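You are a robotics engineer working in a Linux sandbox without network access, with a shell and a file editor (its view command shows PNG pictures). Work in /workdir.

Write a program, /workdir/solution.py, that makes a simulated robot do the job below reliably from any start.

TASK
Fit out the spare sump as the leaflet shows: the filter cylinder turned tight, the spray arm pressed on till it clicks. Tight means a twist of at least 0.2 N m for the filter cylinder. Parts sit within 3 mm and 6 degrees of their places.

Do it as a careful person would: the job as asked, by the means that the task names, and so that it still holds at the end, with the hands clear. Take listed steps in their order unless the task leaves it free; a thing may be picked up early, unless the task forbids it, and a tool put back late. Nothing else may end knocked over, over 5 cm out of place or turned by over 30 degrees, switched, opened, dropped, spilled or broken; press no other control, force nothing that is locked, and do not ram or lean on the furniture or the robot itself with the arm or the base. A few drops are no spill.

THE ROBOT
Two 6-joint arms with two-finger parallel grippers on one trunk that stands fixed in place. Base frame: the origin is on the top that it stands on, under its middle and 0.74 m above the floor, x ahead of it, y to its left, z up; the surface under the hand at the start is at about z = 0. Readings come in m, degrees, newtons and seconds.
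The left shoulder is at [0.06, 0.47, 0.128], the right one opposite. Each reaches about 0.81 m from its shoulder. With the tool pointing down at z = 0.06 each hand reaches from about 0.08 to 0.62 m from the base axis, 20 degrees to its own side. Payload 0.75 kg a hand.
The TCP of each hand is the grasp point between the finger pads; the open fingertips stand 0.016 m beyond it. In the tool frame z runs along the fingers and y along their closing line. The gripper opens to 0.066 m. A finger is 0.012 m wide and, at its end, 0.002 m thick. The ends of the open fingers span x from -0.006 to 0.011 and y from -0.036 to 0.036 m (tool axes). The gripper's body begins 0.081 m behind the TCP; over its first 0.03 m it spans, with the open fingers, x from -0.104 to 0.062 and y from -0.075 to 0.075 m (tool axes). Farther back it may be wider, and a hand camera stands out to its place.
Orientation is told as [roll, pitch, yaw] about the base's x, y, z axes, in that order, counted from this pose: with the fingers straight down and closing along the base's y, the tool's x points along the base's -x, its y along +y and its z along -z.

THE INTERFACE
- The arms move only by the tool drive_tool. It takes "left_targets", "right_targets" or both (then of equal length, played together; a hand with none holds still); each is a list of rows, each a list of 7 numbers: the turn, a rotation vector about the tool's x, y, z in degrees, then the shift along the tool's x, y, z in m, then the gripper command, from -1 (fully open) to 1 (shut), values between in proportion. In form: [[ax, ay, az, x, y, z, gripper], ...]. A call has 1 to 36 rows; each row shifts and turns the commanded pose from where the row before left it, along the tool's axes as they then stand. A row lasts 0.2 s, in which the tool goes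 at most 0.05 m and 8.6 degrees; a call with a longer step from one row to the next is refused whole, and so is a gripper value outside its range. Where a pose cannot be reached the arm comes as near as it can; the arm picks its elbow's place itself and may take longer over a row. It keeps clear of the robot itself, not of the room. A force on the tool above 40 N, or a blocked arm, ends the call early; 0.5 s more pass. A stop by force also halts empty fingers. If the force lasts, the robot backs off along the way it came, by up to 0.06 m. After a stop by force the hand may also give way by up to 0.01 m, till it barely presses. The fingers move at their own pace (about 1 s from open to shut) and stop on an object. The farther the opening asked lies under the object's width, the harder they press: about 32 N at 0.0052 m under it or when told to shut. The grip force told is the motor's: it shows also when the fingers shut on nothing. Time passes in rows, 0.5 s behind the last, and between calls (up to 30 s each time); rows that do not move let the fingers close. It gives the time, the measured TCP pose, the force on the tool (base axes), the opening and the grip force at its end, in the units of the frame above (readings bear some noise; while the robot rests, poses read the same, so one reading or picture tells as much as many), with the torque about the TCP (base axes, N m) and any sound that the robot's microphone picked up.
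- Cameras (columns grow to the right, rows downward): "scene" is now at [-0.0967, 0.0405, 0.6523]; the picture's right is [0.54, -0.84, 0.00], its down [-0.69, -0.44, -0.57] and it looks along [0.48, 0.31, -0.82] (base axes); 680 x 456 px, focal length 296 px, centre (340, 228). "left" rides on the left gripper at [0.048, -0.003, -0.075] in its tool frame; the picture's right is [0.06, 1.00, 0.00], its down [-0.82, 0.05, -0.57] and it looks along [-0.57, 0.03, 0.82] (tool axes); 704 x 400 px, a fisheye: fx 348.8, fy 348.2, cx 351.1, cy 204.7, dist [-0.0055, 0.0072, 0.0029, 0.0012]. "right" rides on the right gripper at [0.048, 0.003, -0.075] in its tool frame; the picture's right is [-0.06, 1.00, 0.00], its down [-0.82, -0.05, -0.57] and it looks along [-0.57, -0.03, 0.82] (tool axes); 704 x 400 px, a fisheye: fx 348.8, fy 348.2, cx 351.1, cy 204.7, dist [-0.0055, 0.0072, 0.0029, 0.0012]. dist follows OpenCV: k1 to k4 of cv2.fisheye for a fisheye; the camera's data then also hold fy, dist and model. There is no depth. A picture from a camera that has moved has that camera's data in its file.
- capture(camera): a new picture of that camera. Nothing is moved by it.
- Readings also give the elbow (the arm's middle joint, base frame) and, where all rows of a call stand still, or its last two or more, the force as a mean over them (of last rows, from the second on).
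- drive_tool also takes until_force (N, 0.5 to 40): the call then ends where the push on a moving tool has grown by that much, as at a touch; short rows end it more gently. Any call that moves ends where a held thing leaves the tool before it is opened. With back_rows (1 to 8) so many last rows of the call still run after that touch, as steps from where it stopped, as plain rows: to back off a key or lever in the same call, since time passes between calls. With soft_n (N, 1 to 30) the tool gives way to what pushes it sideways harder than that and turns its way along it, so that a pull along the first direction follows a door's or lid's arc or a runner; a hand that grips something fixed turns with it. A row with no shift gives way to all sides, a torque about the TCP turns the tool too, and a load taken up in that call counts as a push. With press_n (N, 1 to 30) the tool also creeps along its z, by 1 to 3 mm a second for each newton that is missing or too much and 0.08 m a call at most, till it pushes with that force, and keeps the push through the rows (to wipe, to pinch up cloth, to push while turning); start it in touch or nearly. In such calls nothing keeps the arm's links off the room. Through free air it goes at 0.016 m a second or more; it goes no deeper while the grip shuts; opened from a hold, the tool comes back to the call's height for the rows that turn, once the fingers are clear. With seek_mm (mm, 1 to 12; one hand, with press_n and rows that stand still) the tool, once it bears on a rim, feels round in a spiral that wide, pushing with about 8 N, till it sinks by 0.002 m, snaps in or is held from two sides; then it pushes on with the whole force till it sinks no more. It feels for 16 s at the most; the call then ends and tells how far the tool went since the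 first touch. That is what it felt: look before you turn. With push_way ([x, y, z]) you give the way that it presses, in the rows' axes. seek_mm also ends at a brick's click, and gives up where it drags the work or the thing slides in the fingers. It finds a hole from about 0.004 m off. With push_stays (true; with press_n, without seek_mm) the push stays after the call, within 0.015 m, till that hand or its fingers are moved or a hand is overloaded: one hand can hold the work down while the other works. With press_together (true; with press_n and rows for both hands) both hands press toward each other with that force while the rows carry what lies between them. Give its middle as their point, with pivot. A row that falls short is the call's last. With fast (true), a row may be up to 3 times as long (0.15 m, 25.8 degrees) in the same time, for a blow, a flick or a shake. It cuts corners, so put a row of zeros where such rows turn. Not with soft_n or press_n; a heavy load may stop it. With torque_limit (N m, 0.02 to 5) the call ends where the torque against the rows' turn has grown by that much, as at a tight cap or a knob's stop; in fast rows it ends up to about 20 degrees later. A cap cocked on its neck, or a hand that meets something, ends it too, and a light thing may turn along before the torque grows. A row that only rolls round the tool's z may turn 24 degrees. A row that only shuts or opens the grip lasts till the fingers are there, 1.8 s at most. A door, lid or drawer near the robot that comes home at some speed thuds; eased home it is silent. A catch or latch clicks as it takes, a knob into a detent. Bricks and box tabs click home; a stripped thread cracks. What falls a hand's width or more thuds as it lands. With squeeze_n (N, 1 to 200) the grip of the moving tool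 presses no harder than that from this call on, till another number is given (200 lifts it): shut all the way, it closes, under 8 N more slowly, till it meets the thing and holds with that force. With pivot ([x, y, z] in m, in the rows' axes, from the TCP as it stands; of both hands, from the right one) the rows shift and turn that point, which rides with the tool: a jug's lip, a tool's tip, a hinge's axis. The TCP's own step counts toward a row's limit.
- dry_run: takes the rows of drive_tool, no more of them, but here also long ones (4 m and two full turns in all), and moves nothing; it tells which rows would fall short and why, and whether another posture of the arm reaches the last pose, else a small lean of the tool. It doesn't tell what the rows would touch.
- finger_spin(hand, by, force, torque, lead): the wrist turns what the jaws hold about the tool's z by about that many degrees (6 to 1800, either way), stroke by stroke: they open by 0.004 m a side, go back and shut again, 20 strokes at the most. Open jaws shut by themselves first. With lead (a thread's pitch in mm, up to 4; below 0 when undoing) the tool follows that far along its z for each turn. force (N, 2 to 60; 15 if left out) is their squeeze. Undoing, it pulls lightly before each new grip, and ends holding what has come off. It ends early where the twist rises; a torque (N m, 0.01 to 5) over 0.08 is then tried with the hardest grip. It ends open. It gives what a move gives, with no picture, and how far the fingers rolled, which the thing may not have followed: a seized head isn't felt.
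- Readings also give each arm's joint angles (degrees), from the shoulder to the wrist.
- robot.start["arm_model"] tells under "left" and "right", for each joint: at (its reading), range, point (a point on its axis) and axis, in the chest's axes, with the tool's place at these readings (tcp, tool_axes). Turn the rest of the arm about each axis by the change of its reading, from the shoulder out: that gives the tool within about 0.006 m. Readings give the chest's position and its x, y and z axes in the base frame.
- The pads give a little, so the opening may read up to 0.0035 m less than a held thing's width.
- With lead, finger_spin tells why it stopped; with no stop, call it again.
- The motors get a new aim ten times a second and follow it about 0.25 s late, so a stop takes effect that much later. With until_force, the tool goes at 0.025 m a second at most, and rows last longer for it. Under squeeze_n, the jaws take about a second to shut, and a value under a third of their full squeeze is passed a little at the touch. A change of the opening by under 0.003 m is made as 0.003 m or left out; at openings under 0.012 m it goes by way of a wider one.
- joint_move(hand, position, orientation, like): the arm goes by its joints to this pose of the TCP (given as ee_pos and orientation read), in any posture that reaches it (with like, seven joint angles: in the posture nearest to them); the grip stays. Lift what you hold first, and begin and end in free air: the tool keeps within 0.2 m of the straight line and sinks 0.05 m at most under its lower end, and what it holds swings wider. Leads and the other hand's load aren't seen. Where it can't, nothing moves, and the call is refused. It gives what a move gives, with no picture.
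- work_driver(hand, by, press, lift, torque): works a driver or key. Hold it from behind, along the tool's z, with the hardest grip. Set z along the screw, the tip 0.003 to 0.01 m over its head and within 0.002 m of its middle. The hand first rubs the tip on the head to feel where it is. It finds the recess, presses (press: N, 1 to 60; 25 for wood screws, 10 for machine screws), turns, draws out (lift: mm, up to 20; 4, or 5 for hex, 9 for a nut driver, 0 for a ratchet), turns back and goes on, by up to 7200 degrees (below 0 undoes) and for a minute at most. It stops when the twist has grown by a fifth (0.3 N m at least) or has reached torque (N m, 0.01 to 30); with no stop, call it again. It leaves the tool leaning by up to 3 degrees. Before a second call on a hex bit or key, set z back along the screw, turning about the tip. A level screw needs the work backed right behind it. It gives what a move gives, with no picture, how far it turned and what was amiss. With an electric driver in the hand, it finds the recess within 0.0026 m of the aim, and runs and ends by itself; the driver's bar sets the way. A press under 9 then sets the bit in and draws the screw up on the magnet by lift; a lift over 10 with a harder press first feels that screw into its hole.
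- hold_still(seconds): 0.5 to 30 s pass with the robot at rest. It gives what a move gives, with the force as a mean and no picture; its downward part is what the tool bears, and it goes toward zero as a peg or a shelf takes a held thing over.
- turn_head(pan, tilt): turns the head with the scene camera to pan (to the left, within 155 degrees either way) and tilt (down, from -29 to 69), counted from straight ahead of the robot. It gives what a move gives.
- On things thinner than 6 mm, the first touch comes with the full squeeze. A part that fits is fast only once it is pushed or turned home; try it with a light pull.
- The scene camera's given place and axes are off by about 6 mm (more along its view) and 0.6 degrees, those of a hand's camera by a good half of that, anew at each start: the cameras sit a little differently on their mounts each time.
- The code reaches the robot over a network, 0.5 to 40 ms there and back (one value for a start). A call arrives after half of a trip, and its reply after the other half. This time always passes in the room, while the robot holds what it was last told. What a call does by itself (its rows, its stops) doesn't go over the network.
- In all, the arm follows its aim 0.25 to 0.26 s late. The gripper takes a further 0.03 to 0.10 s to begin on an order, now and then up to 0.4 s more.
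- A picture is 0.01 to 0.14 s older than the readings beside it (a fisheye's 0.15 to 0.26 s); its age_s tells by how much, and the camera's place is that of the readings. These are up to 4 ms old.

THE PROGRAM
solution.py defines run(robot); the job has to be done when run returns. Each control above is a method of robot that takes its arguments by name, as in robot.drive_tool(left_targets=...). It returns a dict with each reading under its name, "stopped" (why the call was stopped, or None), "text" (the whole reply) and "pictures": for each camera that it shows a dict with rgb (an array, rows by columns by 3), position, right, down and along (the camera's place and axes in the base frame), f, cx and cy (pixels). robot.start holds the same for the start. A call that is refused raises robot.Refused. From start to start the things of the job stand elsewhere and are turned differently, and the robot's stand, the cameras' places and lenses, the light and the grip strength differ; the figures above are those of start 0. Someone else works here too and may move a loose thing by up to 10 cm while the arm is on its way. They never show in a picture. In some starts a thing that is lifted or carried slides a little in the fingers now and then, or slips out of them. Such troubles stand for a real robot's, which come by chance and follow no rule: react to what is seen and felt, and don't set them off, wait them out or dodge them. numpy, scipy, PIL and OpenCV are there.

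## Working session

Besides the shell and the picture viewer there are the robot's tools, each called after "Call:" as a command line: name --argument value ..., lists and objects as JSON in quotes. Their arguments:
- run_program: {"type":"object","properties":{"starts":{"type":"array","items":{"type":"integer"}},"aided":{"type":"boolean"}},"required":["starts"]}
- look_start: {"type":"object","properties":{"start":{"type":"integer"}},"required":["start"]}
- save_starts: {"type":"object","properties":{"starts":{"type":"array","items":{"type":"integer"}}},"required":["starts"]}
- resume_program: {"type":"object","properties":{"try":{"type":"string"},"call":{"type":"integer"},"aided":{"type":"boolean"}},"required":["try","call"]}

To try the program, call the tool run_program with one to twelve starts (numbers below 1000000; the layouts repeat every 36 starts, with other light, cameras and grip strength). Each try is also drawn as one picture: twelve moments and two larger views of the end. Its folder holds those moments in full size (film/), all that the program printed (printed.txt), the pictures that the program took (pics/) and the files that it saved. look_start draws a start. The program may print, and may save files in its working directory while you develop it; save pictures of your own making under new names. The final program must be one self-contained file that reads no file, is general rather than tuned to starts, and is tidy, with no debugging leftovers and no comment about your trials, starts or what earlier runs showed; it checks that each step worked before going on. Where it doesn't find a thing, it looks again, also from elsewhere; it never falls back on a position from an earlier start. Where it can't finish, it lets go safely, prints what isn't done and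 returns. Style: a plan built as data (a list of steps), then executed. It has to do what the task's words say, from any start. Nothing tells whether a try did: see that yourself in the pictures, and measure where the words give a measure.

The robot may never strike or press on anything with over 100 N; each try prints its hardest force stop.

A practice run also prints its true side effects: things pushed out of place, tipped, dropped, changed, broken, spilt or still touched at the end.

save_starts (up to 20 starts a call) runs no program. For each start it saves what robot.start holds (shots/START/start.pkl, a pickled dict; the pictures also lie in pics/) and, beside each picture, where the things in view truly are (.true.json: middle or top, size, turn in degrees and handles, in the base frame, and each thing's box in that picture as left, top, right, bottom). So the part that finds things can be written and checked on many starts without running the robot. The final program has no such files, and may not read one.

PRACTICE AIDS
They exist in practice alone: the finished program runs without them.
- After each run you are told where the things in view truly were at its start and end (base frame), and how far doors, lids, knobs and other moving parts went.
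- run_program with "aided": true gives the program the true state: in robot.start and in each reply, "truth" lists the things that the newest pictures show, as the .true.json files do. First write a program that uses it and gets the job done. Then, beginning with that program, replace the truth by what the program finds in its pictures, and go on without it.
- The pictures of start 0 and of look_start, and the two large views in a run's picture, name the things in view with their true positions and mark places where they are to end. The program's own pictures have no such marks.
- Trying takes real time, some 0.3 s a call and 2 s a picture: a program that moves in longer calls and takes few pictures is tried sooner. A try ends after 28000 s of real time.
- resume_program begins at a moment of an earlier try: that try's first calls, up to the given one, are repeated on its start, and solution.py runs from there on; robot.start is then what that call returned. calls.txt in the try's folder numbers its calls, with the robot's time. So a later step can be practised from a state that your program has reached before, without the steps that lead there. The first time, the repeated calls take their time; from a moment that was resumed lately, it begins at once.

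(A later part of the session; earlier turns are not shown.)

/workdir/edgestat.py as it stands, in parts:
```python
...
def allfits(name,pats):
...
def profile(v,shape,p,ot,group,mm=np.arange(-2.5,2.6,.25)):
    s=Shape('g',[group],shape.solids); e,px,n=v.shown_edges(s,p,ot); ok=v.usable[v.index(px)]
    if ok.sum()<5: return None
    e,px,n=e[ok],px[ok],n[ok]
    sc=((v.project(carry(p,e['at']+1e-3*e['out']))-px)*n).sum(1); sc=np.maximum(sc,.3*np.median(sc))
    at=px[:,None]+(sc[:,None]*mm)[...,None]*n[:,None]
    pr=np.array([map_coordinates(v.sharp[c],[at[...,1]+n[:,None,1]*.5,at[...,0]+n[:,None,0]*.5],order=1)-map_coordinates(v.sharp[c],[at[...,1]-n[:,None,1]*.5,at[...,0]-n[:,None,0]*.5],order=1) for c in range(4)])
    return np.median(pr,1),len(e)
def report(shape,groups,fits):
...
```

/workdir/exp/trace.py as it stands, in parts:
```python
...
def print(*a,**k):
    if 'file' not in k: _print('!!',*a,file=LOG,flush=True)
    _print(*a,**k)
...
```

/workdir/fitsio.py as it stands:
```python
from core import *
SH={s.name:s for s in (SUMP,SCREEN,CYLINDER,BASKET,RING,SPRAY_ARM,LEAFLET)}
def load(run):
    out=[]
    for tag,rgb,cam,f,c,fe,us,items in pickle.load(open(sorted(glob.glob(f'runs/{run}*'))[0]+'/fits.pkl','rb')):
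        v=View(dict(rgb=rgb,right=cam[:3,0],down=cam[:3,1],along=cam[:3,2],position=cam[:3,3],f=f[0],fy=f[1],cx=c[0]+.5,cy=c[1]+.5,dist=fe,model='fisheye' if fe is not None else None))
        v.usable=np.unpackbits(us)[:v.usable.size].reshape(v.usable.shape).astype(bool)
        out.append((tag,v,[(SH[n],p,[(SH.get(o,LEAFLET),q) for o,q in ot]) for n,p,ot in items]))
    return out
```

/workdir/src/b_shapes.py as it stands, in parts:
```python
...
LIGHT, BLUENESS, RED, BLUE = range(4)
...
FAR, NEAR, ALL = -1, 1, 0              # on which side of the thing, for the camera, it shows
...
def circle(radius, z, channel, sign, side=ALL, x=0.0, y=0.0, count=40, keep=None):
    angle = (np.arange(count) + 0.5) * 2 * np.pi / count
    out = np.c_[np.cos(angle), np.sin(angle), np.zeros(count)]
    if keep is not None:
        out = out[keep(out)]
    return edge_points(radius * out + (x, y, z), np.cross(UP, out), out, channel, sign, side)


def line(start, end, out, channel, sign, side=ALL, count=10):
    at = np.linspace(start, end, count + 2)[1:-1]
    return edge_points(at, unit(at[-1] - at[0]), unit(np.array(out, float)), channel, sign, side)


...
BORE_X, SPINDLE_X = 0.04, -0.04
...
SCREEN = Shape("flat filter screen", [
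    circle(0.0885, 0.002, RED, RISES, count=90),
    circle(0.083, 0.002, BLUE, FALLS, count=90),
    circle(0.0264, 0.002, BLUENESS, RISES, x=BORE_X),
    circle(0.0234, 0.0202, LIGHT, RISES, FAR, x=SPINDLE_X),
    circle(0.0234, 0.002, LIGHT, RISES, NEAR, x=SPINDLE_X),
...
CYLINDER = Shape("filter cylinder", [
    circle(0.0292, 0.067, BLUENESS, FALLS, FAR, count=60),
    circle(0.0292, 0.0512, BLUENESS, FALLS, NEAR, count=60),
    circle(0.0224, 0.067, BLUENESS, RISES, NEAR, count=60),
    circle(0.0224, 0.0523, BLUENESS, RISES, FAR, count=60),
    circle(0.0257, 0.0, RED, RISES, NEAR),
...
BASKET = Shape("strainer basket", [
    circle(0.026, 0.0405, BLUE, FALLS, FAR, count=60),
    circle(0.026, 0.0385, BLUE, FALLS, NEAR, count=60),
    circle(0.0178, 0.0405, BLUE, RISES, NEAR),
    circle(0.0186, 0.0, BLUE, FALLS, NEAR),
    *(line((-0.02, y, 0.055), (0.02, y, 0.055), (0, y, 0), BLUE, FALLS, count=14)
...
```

View /workdir/v/a.png

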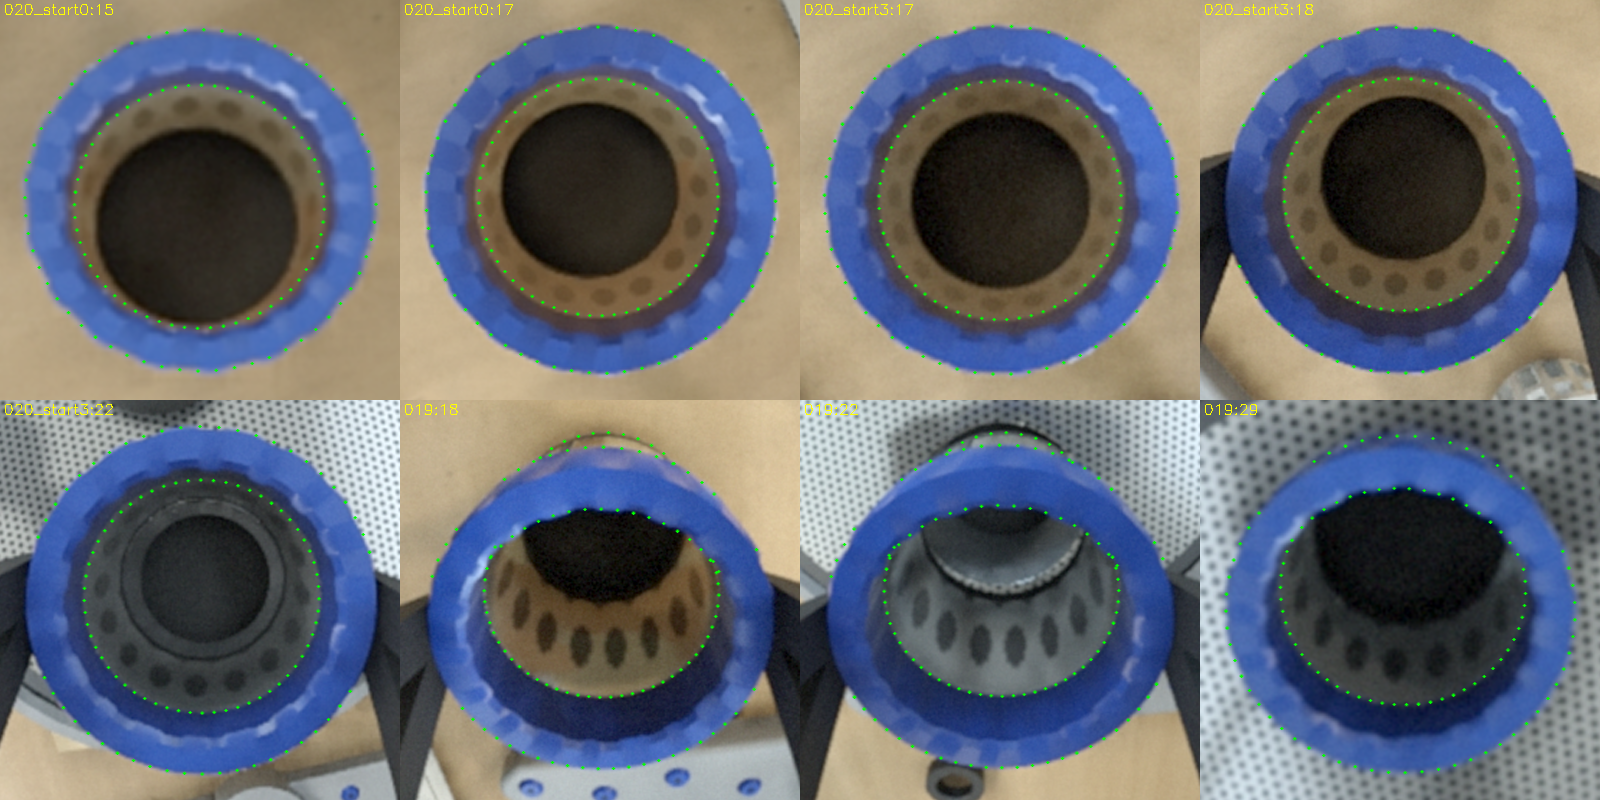

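```bash
cd /workdir && cat > t18.py <<'E'
from edgestat import *
pats=['018','019','02']
def scan(shape,fits,side,ch,sg,rs,zs,**k):
    best=[]
    for r in rs:
        for z in zs:
            v_=[x[0][ch,0]*sg for x in (profile(v,shape,p,ot,circle(r,z,0,0,side,count=40,**k),np.array([0.])) for _,c,v,p,ot in fits) if x]
            best.append((round(np.mean(v_),1) if v_ else 0,round(r*1e3,1),round(z*1e3,1)))
    print(sorted(best)[::-1][:4])
F=allfits(CYLINDER.name,pats); T=[f for f in F if f[1]=='table']
scan(CYLINDER,T,FAR,RED,1,np.arange(.0218,.0245,.0004),np.arange(0,.008,.001))
scan(CYLINDER,T,FAR,RED,-1,np.arange(.0218,.0235,.0003),np.arange(.050,.054,.0006))
C=lambda r,z,side=ALL,**k: circle(r,z,0,0,side,count=60,**k)
report(BASKET,dict(flFAR=C(.026,.0405,FAR),flNEAR=C(.026,.0385,NEAR),inNEAR=C(.0178,.0405,NEAR),inFAR=C(.0178,.0405,FAR),foot=C(.0186,0,NEAR),bar=np.concatenate([line((-.02,y,.055),(.02,y,.055),(0,y,0),0,0,count=14) for y in (.0056,-.0056)]),barend=np.concatenate([line((x,-.005,.055),(x,.005,.055),(x,0,0),0,0,FAR,count=8) for x in (.0195,-.0195)])),allfits(BASKET.name,pats))
report(SCREEN,dict(rim=C(.0885,.002),rimIn=C(.083,.002),hole=C(.0264,.002,x=BORE_X),colFAR=C(.0234,.0202,FAR,x=SPINDLE_X),colBase=C(.0234,.002,NEAR,x=SPINDLE_X),colNEAR=C(.0234,.0202,NEAR,x=SPINDLE_X),colIn=C(.0182,.0202,x=SPINDLE_X)),allfits(SCREEN.name,pats))
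E
export OMP_NUM_THREADS=1 OPENBLAS_NUM_THREADS=1; timeout 400 python3 t18.py 2>&1 | tail -50 | sed 's/(lo/(/g; s/  */ /g'
```

```text
[(np.float32(11.8), np.float64(22.6), np.float64(7.0)), (np.float32(11.6), np.float64(22.6), np.float64(6.0)), (np.float32(11.5), np.float64(22.2), np.float64(7.0)), (np.float32(10.6), np.float64(22.6), np.float64(5.0))]
[(np.float32(15.4), np.float64(23.3), np.float64(51.2)), (np.float32(12.9), np.float64(23.3), np.float64(50.6)), (np.float32(10.6), np.float64(23.0), np.float64(51.2)), (np.float32(10.1), np.float64(22.7), np.float64(51.8))]
flFAR table v 17 n 28 | L -26.0(21.8)@ 0.00±0.00 | Bn -8.7( 7.9)@ 0.06±0.11 | R -21.6(16.9)@ 0.00±0.00 | B -30.0(27.1)@ 0.00±0.00 
flFAR held v 8 n 12 | L -19.9( 9.6)@ 0.00±0.00 | Bn 1.1( 0.5)@-0.09±0.21 | R -19.9(10.5)@ 0.00±0.00 | B -19.1( 9.0)@ 0.00±0.00 
flFAR seated v 3 n 35 | L -40.7(35.6)@ 0.00±0.00 | Bn 14.5(11.1)@-0.08±0.12 | R -47.1(40.3)@ 0.00±0.00 | B -31.8(27.2)@ 0.00±0.00 
flNEAR table v 16 n 17 | L -29.3(24.3)@ 0.00±0.00 | Bn -8.3( 6.8)@-0.02±0.16 | R -24.7(20.1)@ 0.00±0.00 | B -33.6(27.9)@ 0.00±0.00 
flNEAR held v 8 n 18 | L -24.3(13.1)@ 0.16±0.21 | Bn 2.3( 1.2)@ 0.22±0.26 | R -26.6(13.9)@ 0.25±0.18 | B -22.2(10.0)@-0.09±0.28 
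flNEAR seated v 3 n 18 | L -41.7(36.8)@ 0.00±0.00 | Bn 18.4(15.1)@ 0.25±0.00 | R -48.8(42.1)@ 0.00±0.00 | B -30.1(27.5)@ 0.00±0.00 
inNEAR table v 16 n 15 | L 21.0(17.1)@-0.06±0.11 | Bn -0.2( 0.1)@ 0.88±0.57 | R 20.4(16.6)@-0.09±0.12 | B 20.6(17.4)@-0.06±0.11 
inNEAR held v 8 n 16 | L 13.2(12.1)@-0.03±0.08 | Bn 0.4( 0.2)@-0.06±0.32 | R 12.8(11.9)@ 0.00±0.00 | B 13.3(12.1)@-0.03±0.08 
inNEAR seated v 3 n 16 | L 40.9(36.3)@-0.25±0.00 | Bn -1.6( 0.6)@-0.25±0.35 | R 42.0(36.1)@-0.25±0.00 | B 38.3(35.7)@-0.25±0.00 
inFAR table v 16 n 25 | L 20.4(18.6)@-0.22±0.12 | Bn 0.9(-0.3)@-0.47±0.45 | R 20.0(17.5)@-0.22±0.12 | B 20.1(18.7)@-0.23±0.11 
inFAR held v 6 n 5 | L 13.6(11.5)@-0.29±0.09 | Bn 1.0(-0.3)@ 0.25±0.38 | R 13.0(11.2)@-0.29±0.09 | B 14.3(11.9)@-0.25±0.00 
inFAR seated v 3 n 29 | L 30.5(28.4)@-0.25±0.00 | Bn -2.0( 0.3)@ 0.25±0.35 | R 32.7(28.5)@-0.33±0.12 | B 29.0(28.1)@-0.25±0.00 
foot table v 6 n 10 | L -23.5(19.4)@ 0.50±0.20 | Bn -5.6( 5.1)@ 0.62±0.31 | R -20.3(16.8)@ 0.50±0.20 | B -26.2(22.5)@ 0.46±0.27 
foot held v 8 n 14 | L -33.7( 8.6)@-0.12±0.25 | Bn 1.1( 0.8)@ 0.53±0.40 | R -34.1( 8.3)@-0.12±0.25 | B -32.6( 9.3)@-0.12±0.25 
bar table v 17 n 23 | L -16.6( 8.7)@ 0.15±0.27 | Bn -0.8(-0.4)@-0.37±0.52 | R -15.4( 6.6)@ 0.12±0.34 | B -17.4( 9.7)@ 0.24±0.28 
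bar held v 8 n 10 | L -5.7( 1.9)@ 0.00±0.12 | Bn -1.6( 0.3)@-0.03±0.36 | R -5.5( 1.6)@-0.03±0.20 | B -6.0( 4.4)@ 0.12±0.12 
bar seated v 3 n 28 | L -28.2(24.1)@ 0.50±0.00 | Bn 1.7( 0.2)@ 0.50±0.35 | R -28.9(23.9)@ 0.42±0.12 | B -27.1(24.3)@ 0.33±0.12 
barend table v 17 n 8 | L -20.1(13.6)@ 0.31±0.18 | Bn -11.6( 9.6)@ 0.56±0.33 | R -15.5( 7.9)@ 0.19±0.29 | B -25.3(18.3)@ 0.32±0.17 
barend held v 8 n 8 | L -14.7( 4.8)@ 0.47±0.36 | Bn -1.8( 0.2)@-0.22±0.51 | R -13.6( 1.2)@ 0.41±0.39 | B -16.5(10.6)@ 0.44±0.45 
barend seated v 3 n 8 | L -30.6(30.6)@ 0.25±0.20 | Bn 2.1( 2.1)@-0.17±0.51 | R -31.5(30.5)@ 0.17±0.12 | B -29.3(28.8)@ 0.25±0.20 
rim table v 49 n 33 | L 14.8(12.3)@-0.01±0.09 | Bn -13.3(11.3)@-0.06±0.11 | R 21.3(17.7)@-0.02±0.10 | B 7.9( 6.1)@-0.02±0.10 
rim held v 14 n 25 | L 18.4(17.5)@-0.09±0.12 | Bn -14.0(12.6)@-0.12±0.12 | R 25.7(22.5)@-0.07±0.11 | B 11.6(10.8)@-0.05±0.10 
rim seated v 6 n 33 | L 16.7(12.5)@ 0.25±0.29 | Bn -0.7( 0.2)@-1.08±0.55 | R 16.7(12.7)@ 0.21±0.27 | B 16.2(12.6)@ 0.25±0.29 
rimIn table v 49 n 34 | L -20.7(15.9)@ 0.06±0.17 | Bn 0.6(-0.3)@ 0.53±0.52 | R -21.1(15.6)@ 0.06±0.16 | B -19.4(15.3)@ 0.07±0.17 
rimIn held v 14 n 27 | L -23.0(16.4)@-0.02±0.11 | Bn 1.8( 1.2)@ 0.18±0.15 | R -23.9(16.9)@-0.02±0.11 | B -21.6(15.4)@-0.02±0.11 
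rimIn seated v 6 n 34 | L -16.9(12.3)@-0.83±0.31 | Bn 1.2( 0.6)@-0.54±0.42 | R -17.3(13.1)@-0.83±0.31 | B -15.5(11.3)@-0.83±0.31 
hole table v 45 n 41 | L 11.3( 2.0)@ 0.33±0.34 | Bn 9.7( 6.2)@ 0.29±0.30 | R 6.3(-0.5)@ 0.32±0.36 | B 16.5( 5.1)@ 0.40±0.31 
hole held v 10 n 41 | L 10.2(-0.2)@ 0.65±0.50 | Bn 3.8( 0.7)@-0.75±0.56 | R 9.7(-1.8)@ 0.68±0.42 | B 9.1( 1.2)@ 0.35±0.32 
hole seated v 6 n 34 | L 8.0( 3.2)@ 0.58±0.57 | Bn -0.7( 0.2)@ 1.00±0.43 | R 8.5( 3.7)@ 0.58±0.57 | B 7.0( 2.6)@ 0.58±0.57 
colFAR table v 48 n 38 | L 8.1( 2.7)@ 0.02±0.31 | Bn -0.4(-0.2)@ 0.57±0.58 | R 8.4( 3.0)@ 0.02±0.32 | B 7.5( 2.2)@ 0.03±0.35 
colFAR held v 14 n 25 | L 16.0( 9.8)@ 0.12±0.21 | Bn -1.7( 0.6)@ 0.04±0.38 | R 16.8(10.8)@ 0.11±0.16 | B 15.2( 8.3)@ 0.16±0.26 
colFAR seated v 6 n 22 | L 9.3( 3.6)@ 0.00±0.41 | Bn -0.8( 0.3)@-0.62±0.45 | R 9.6( 3.8)@ 0.00±0.41 | B 8.6( 3.1)@-0.04±0.39 
colBase table v 40 n 17 | L 2.4( 0.8)@ 0.64±0.51 | Bn 0.3(-0.1)@ 0.18±0.52 | R 2.3( 0.6)@ 0.59±0.48 | B 2.3( 0.8)@ 0.53±0.49 
colBase held v 14 n 17 | L 1.6( 1.1)@ 0.80±0.42 | Bn -0.7( 0.0)@ 0.20±0.34 | R 1.5( 1.1)@ 0.57±0.55 | B 1.3( 1.0)@ 0.89±0.49 
colBase seated v 5 n 17 | L 3.5( 2.3)@ 0.65±0.58 | Bn -0.3( 0.2)@-0.75±0.42 | R 3.3( 2.2)@ 0.65±0.58 | B 3.1( 2.2)@ 0.60±0.62 
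colNEAR table v 40 n 17 | L -1.6( 0.0)@-0.02±0.41 | Bn -1.1( 0.2)@ 0.06±0.34 | R -1.5( 0.1)@ 0.00±0.46 | B -2.0( 0.1)@ 0.03±0.39 
colNEAR held v 14 n 15 | L -0.8(-0.0)@ 1.64±0.39 | Bn -0.4( 0.1)@ 0.52±0.36 | R -0.8( 0.1)@ 1.46±0.39 | B -1.3( 0.3)@ 0.79±0.59 
colNEAR seated v 5 n 17 | L 0.7( 0.6)@-0.55±0.48 | Bn -0.6( 0.3)@-0.25±0.35 | R 1.0( 0.6)@-0.45±0.48 | B 1.0( 0.8)@-2.45±0.10 
colIn table v 47 n 59 | L 8.9( 0.3)@ 0.00±0.26 | Bn 3.2( 0.7)@-0.02±0.29 | R 7.5( 0.2)@ 0.01±0.26 | B 10.9( 0.3)@-0.01±0.22 
colIn held v 14 n 56 | L 5.2( 1.9)@ 0.00±0.13 | Bn 0.9( 0.6)@ 0.04±0.13 | R 4.8( 1.5)@ 0.02±0.15 | B 5.6( 2.5)@ 0.07±0.15 
colIn seated v 6 n 30 | L -8.2( 5.3)@-0.29±0.39 | Bn 0.5( 0.1)@ 0.42±0.49 | R -8.1( 5.2)@-0.29±0.39 | B -7.9( 5.5)@-0.29±0.39 
```

```bash
cd /workdir && awk '/set_in/{f=1} /passed its limit/{f=0} f&&c++<34' runs/020_start9/log.txt | cut -c1-190 | grep -v "^ *d[0-9]"; for s in 0 3 4 9; do echo $s; grep -h "lower" runs/020_start$s/log.txt | grep False | awk '{for(i=1;i<=NF;i++) if($i=="F"){printf "%s %s %s %s; ", $(i+1),$(i+2),$(i+3),$(i+4)}}' | sed 's/\[ /[/g; s/\] [^;]*;/];/g' | cut -c1-600; echo; done
```

```text
== #69 21s set_in
  #69 route right n45 to [314. -23. 188.] worst 0.0
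     arrived [ 2.4 -1.6  1.1  0.3  0.7 -0.2]
    load slide [ 0.3 -0.3  0.2 -0.2 -0.4 -0.9] gap 0.0445
      -> [317.2 -64.9   0.1] z[-0.1 -0. ] yaw-90.0 slack [ 0.4  0.  -0.  -1.   0.9 -2.3]
    load slide [ 0.3 -0.3  0.2 -0.2 -0.4 -0.9] gap 0.0445
      -> [317.5 -63.9   1. ] z[-0.3  0.1] yaw-89.6 slack [ 0.3  0.1 -0.2 -0.9  1.  -2.5]
   #80 settle(3) [-0.4  0.1  1.3  0.1  0.   0.3]
   #99 lower 72 from 169.2 False [314.7 -21.9  96.2] z[ 4.4 -4.6] yaw-44.4 F [-3.8 -9.6 -0.5] [ 0.5 -0.8] foot 78.5  T([0.321, -0.064, 0.088], -89.0, 0)
   #100 lower 15 from 96.2 True [314.8 -21.6  95. ] z[ 4.3 -4.7] yaw-44.4 F [-1.6 -5.3  7.2]  foot 77.3  T([0.321, -0.064, 0.087], -89.0, 0)
   #104 settle(3) [ 0.3 -0.5  0.7 -0.1  0.2 -0.1]
   #108 lower 6 from 102.1 False [314.9 -21.6  94.7] z[ 4.5 -4.4] yaw-44.2 F [-1.1 -8.4  6.3] [ 0.7 -0.5] foot 76.9  T([0.321, -0.064, 0.087], -89.0, 0)
   #110 lower 15 from 94.7 True [314.7 -21.8  94. ] z[ 4.7 -4.4] yaw-44.3 F [ -3.  -10.2  14.7]  foot 76.1  T([0.321, -0.064, 0.086], -89.0, 1)
   #119 settle(8) [-1.  -0.5 -0.9 -0.2  0.   0.2]
   #120 lower 6 from 100.5 True [314.6 -21.6  98.9] z[ 4.5 -4.4] yaw-44.1 F [ -5.4 -10.7   7.4] [-0.8 -0.5] foot 81.1  T([0.321, -0.064, 0.091], -89.0, 0)
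   #129 settle(8) [ 0.  -1.3 -0.6 -0.3 -0.1 -0.1]
== #158 30s set_in
  #158 route right n50 to [312. -22. 189.] worst 0.1
     arrived [-0.  -1.8 -0.4  0.7  0.8 -0.7]
    load slide [ 0.2 -0.1  0.1 -0.  -0.1 -0.5] gap 0.046
      -> [317.5 -64.6  -0. ] z[-0.1 -0. ] yaw-89.8 slack [ 0.4  0.1 -0.1 -1.   1.  -2.5]
    load slide [ 0.4 -0.2  0.1 -0.1 -0.3 -0.8] gap 0.046
0
[-2.2 1.6 2.7]; 

3
[-5.3 -1.4 3.3]; [-1. -0.7 5.9]; [0.6 -1.3 3.9]; [0.4 -1.2 1.3]; [0.3 -0.9 1.6]; [0.9 -0.1 1.3]; [-0.5 -2.1 4.7]; [-1.7 1.1 0.4]; [0.1 0.3 1.2]; [-0.9 2.1 0.5]; [0.2 -1.4 0.9]; [0.4 0.2 2.1]; [1.3 -1.6 1.5]; [-1. 0.9 1. ]; [-0.3 -0.3 0.5]; [1.1 -1.3 0.5]; [1. -0.6 0.5]; [0. -0.2 1.5]; 

4
[-0.5 4.3 1.4]; [-1.3 -1.3 0. ]; [-0.1 0.1 1.9]; [2.8 2.1 1.4]; [-1. -2.1 -0.9]; 

9
[-3.8 -9.6 -0.5]; [-1.1 -8.4 6.3]; [-0.6 0.3 1.7]; [0. 1. 0.6]; [-3.9 -3.7 -0.9]; [4.1 6.4 0.6]; [2.9 5.2 -0.5]; 
```

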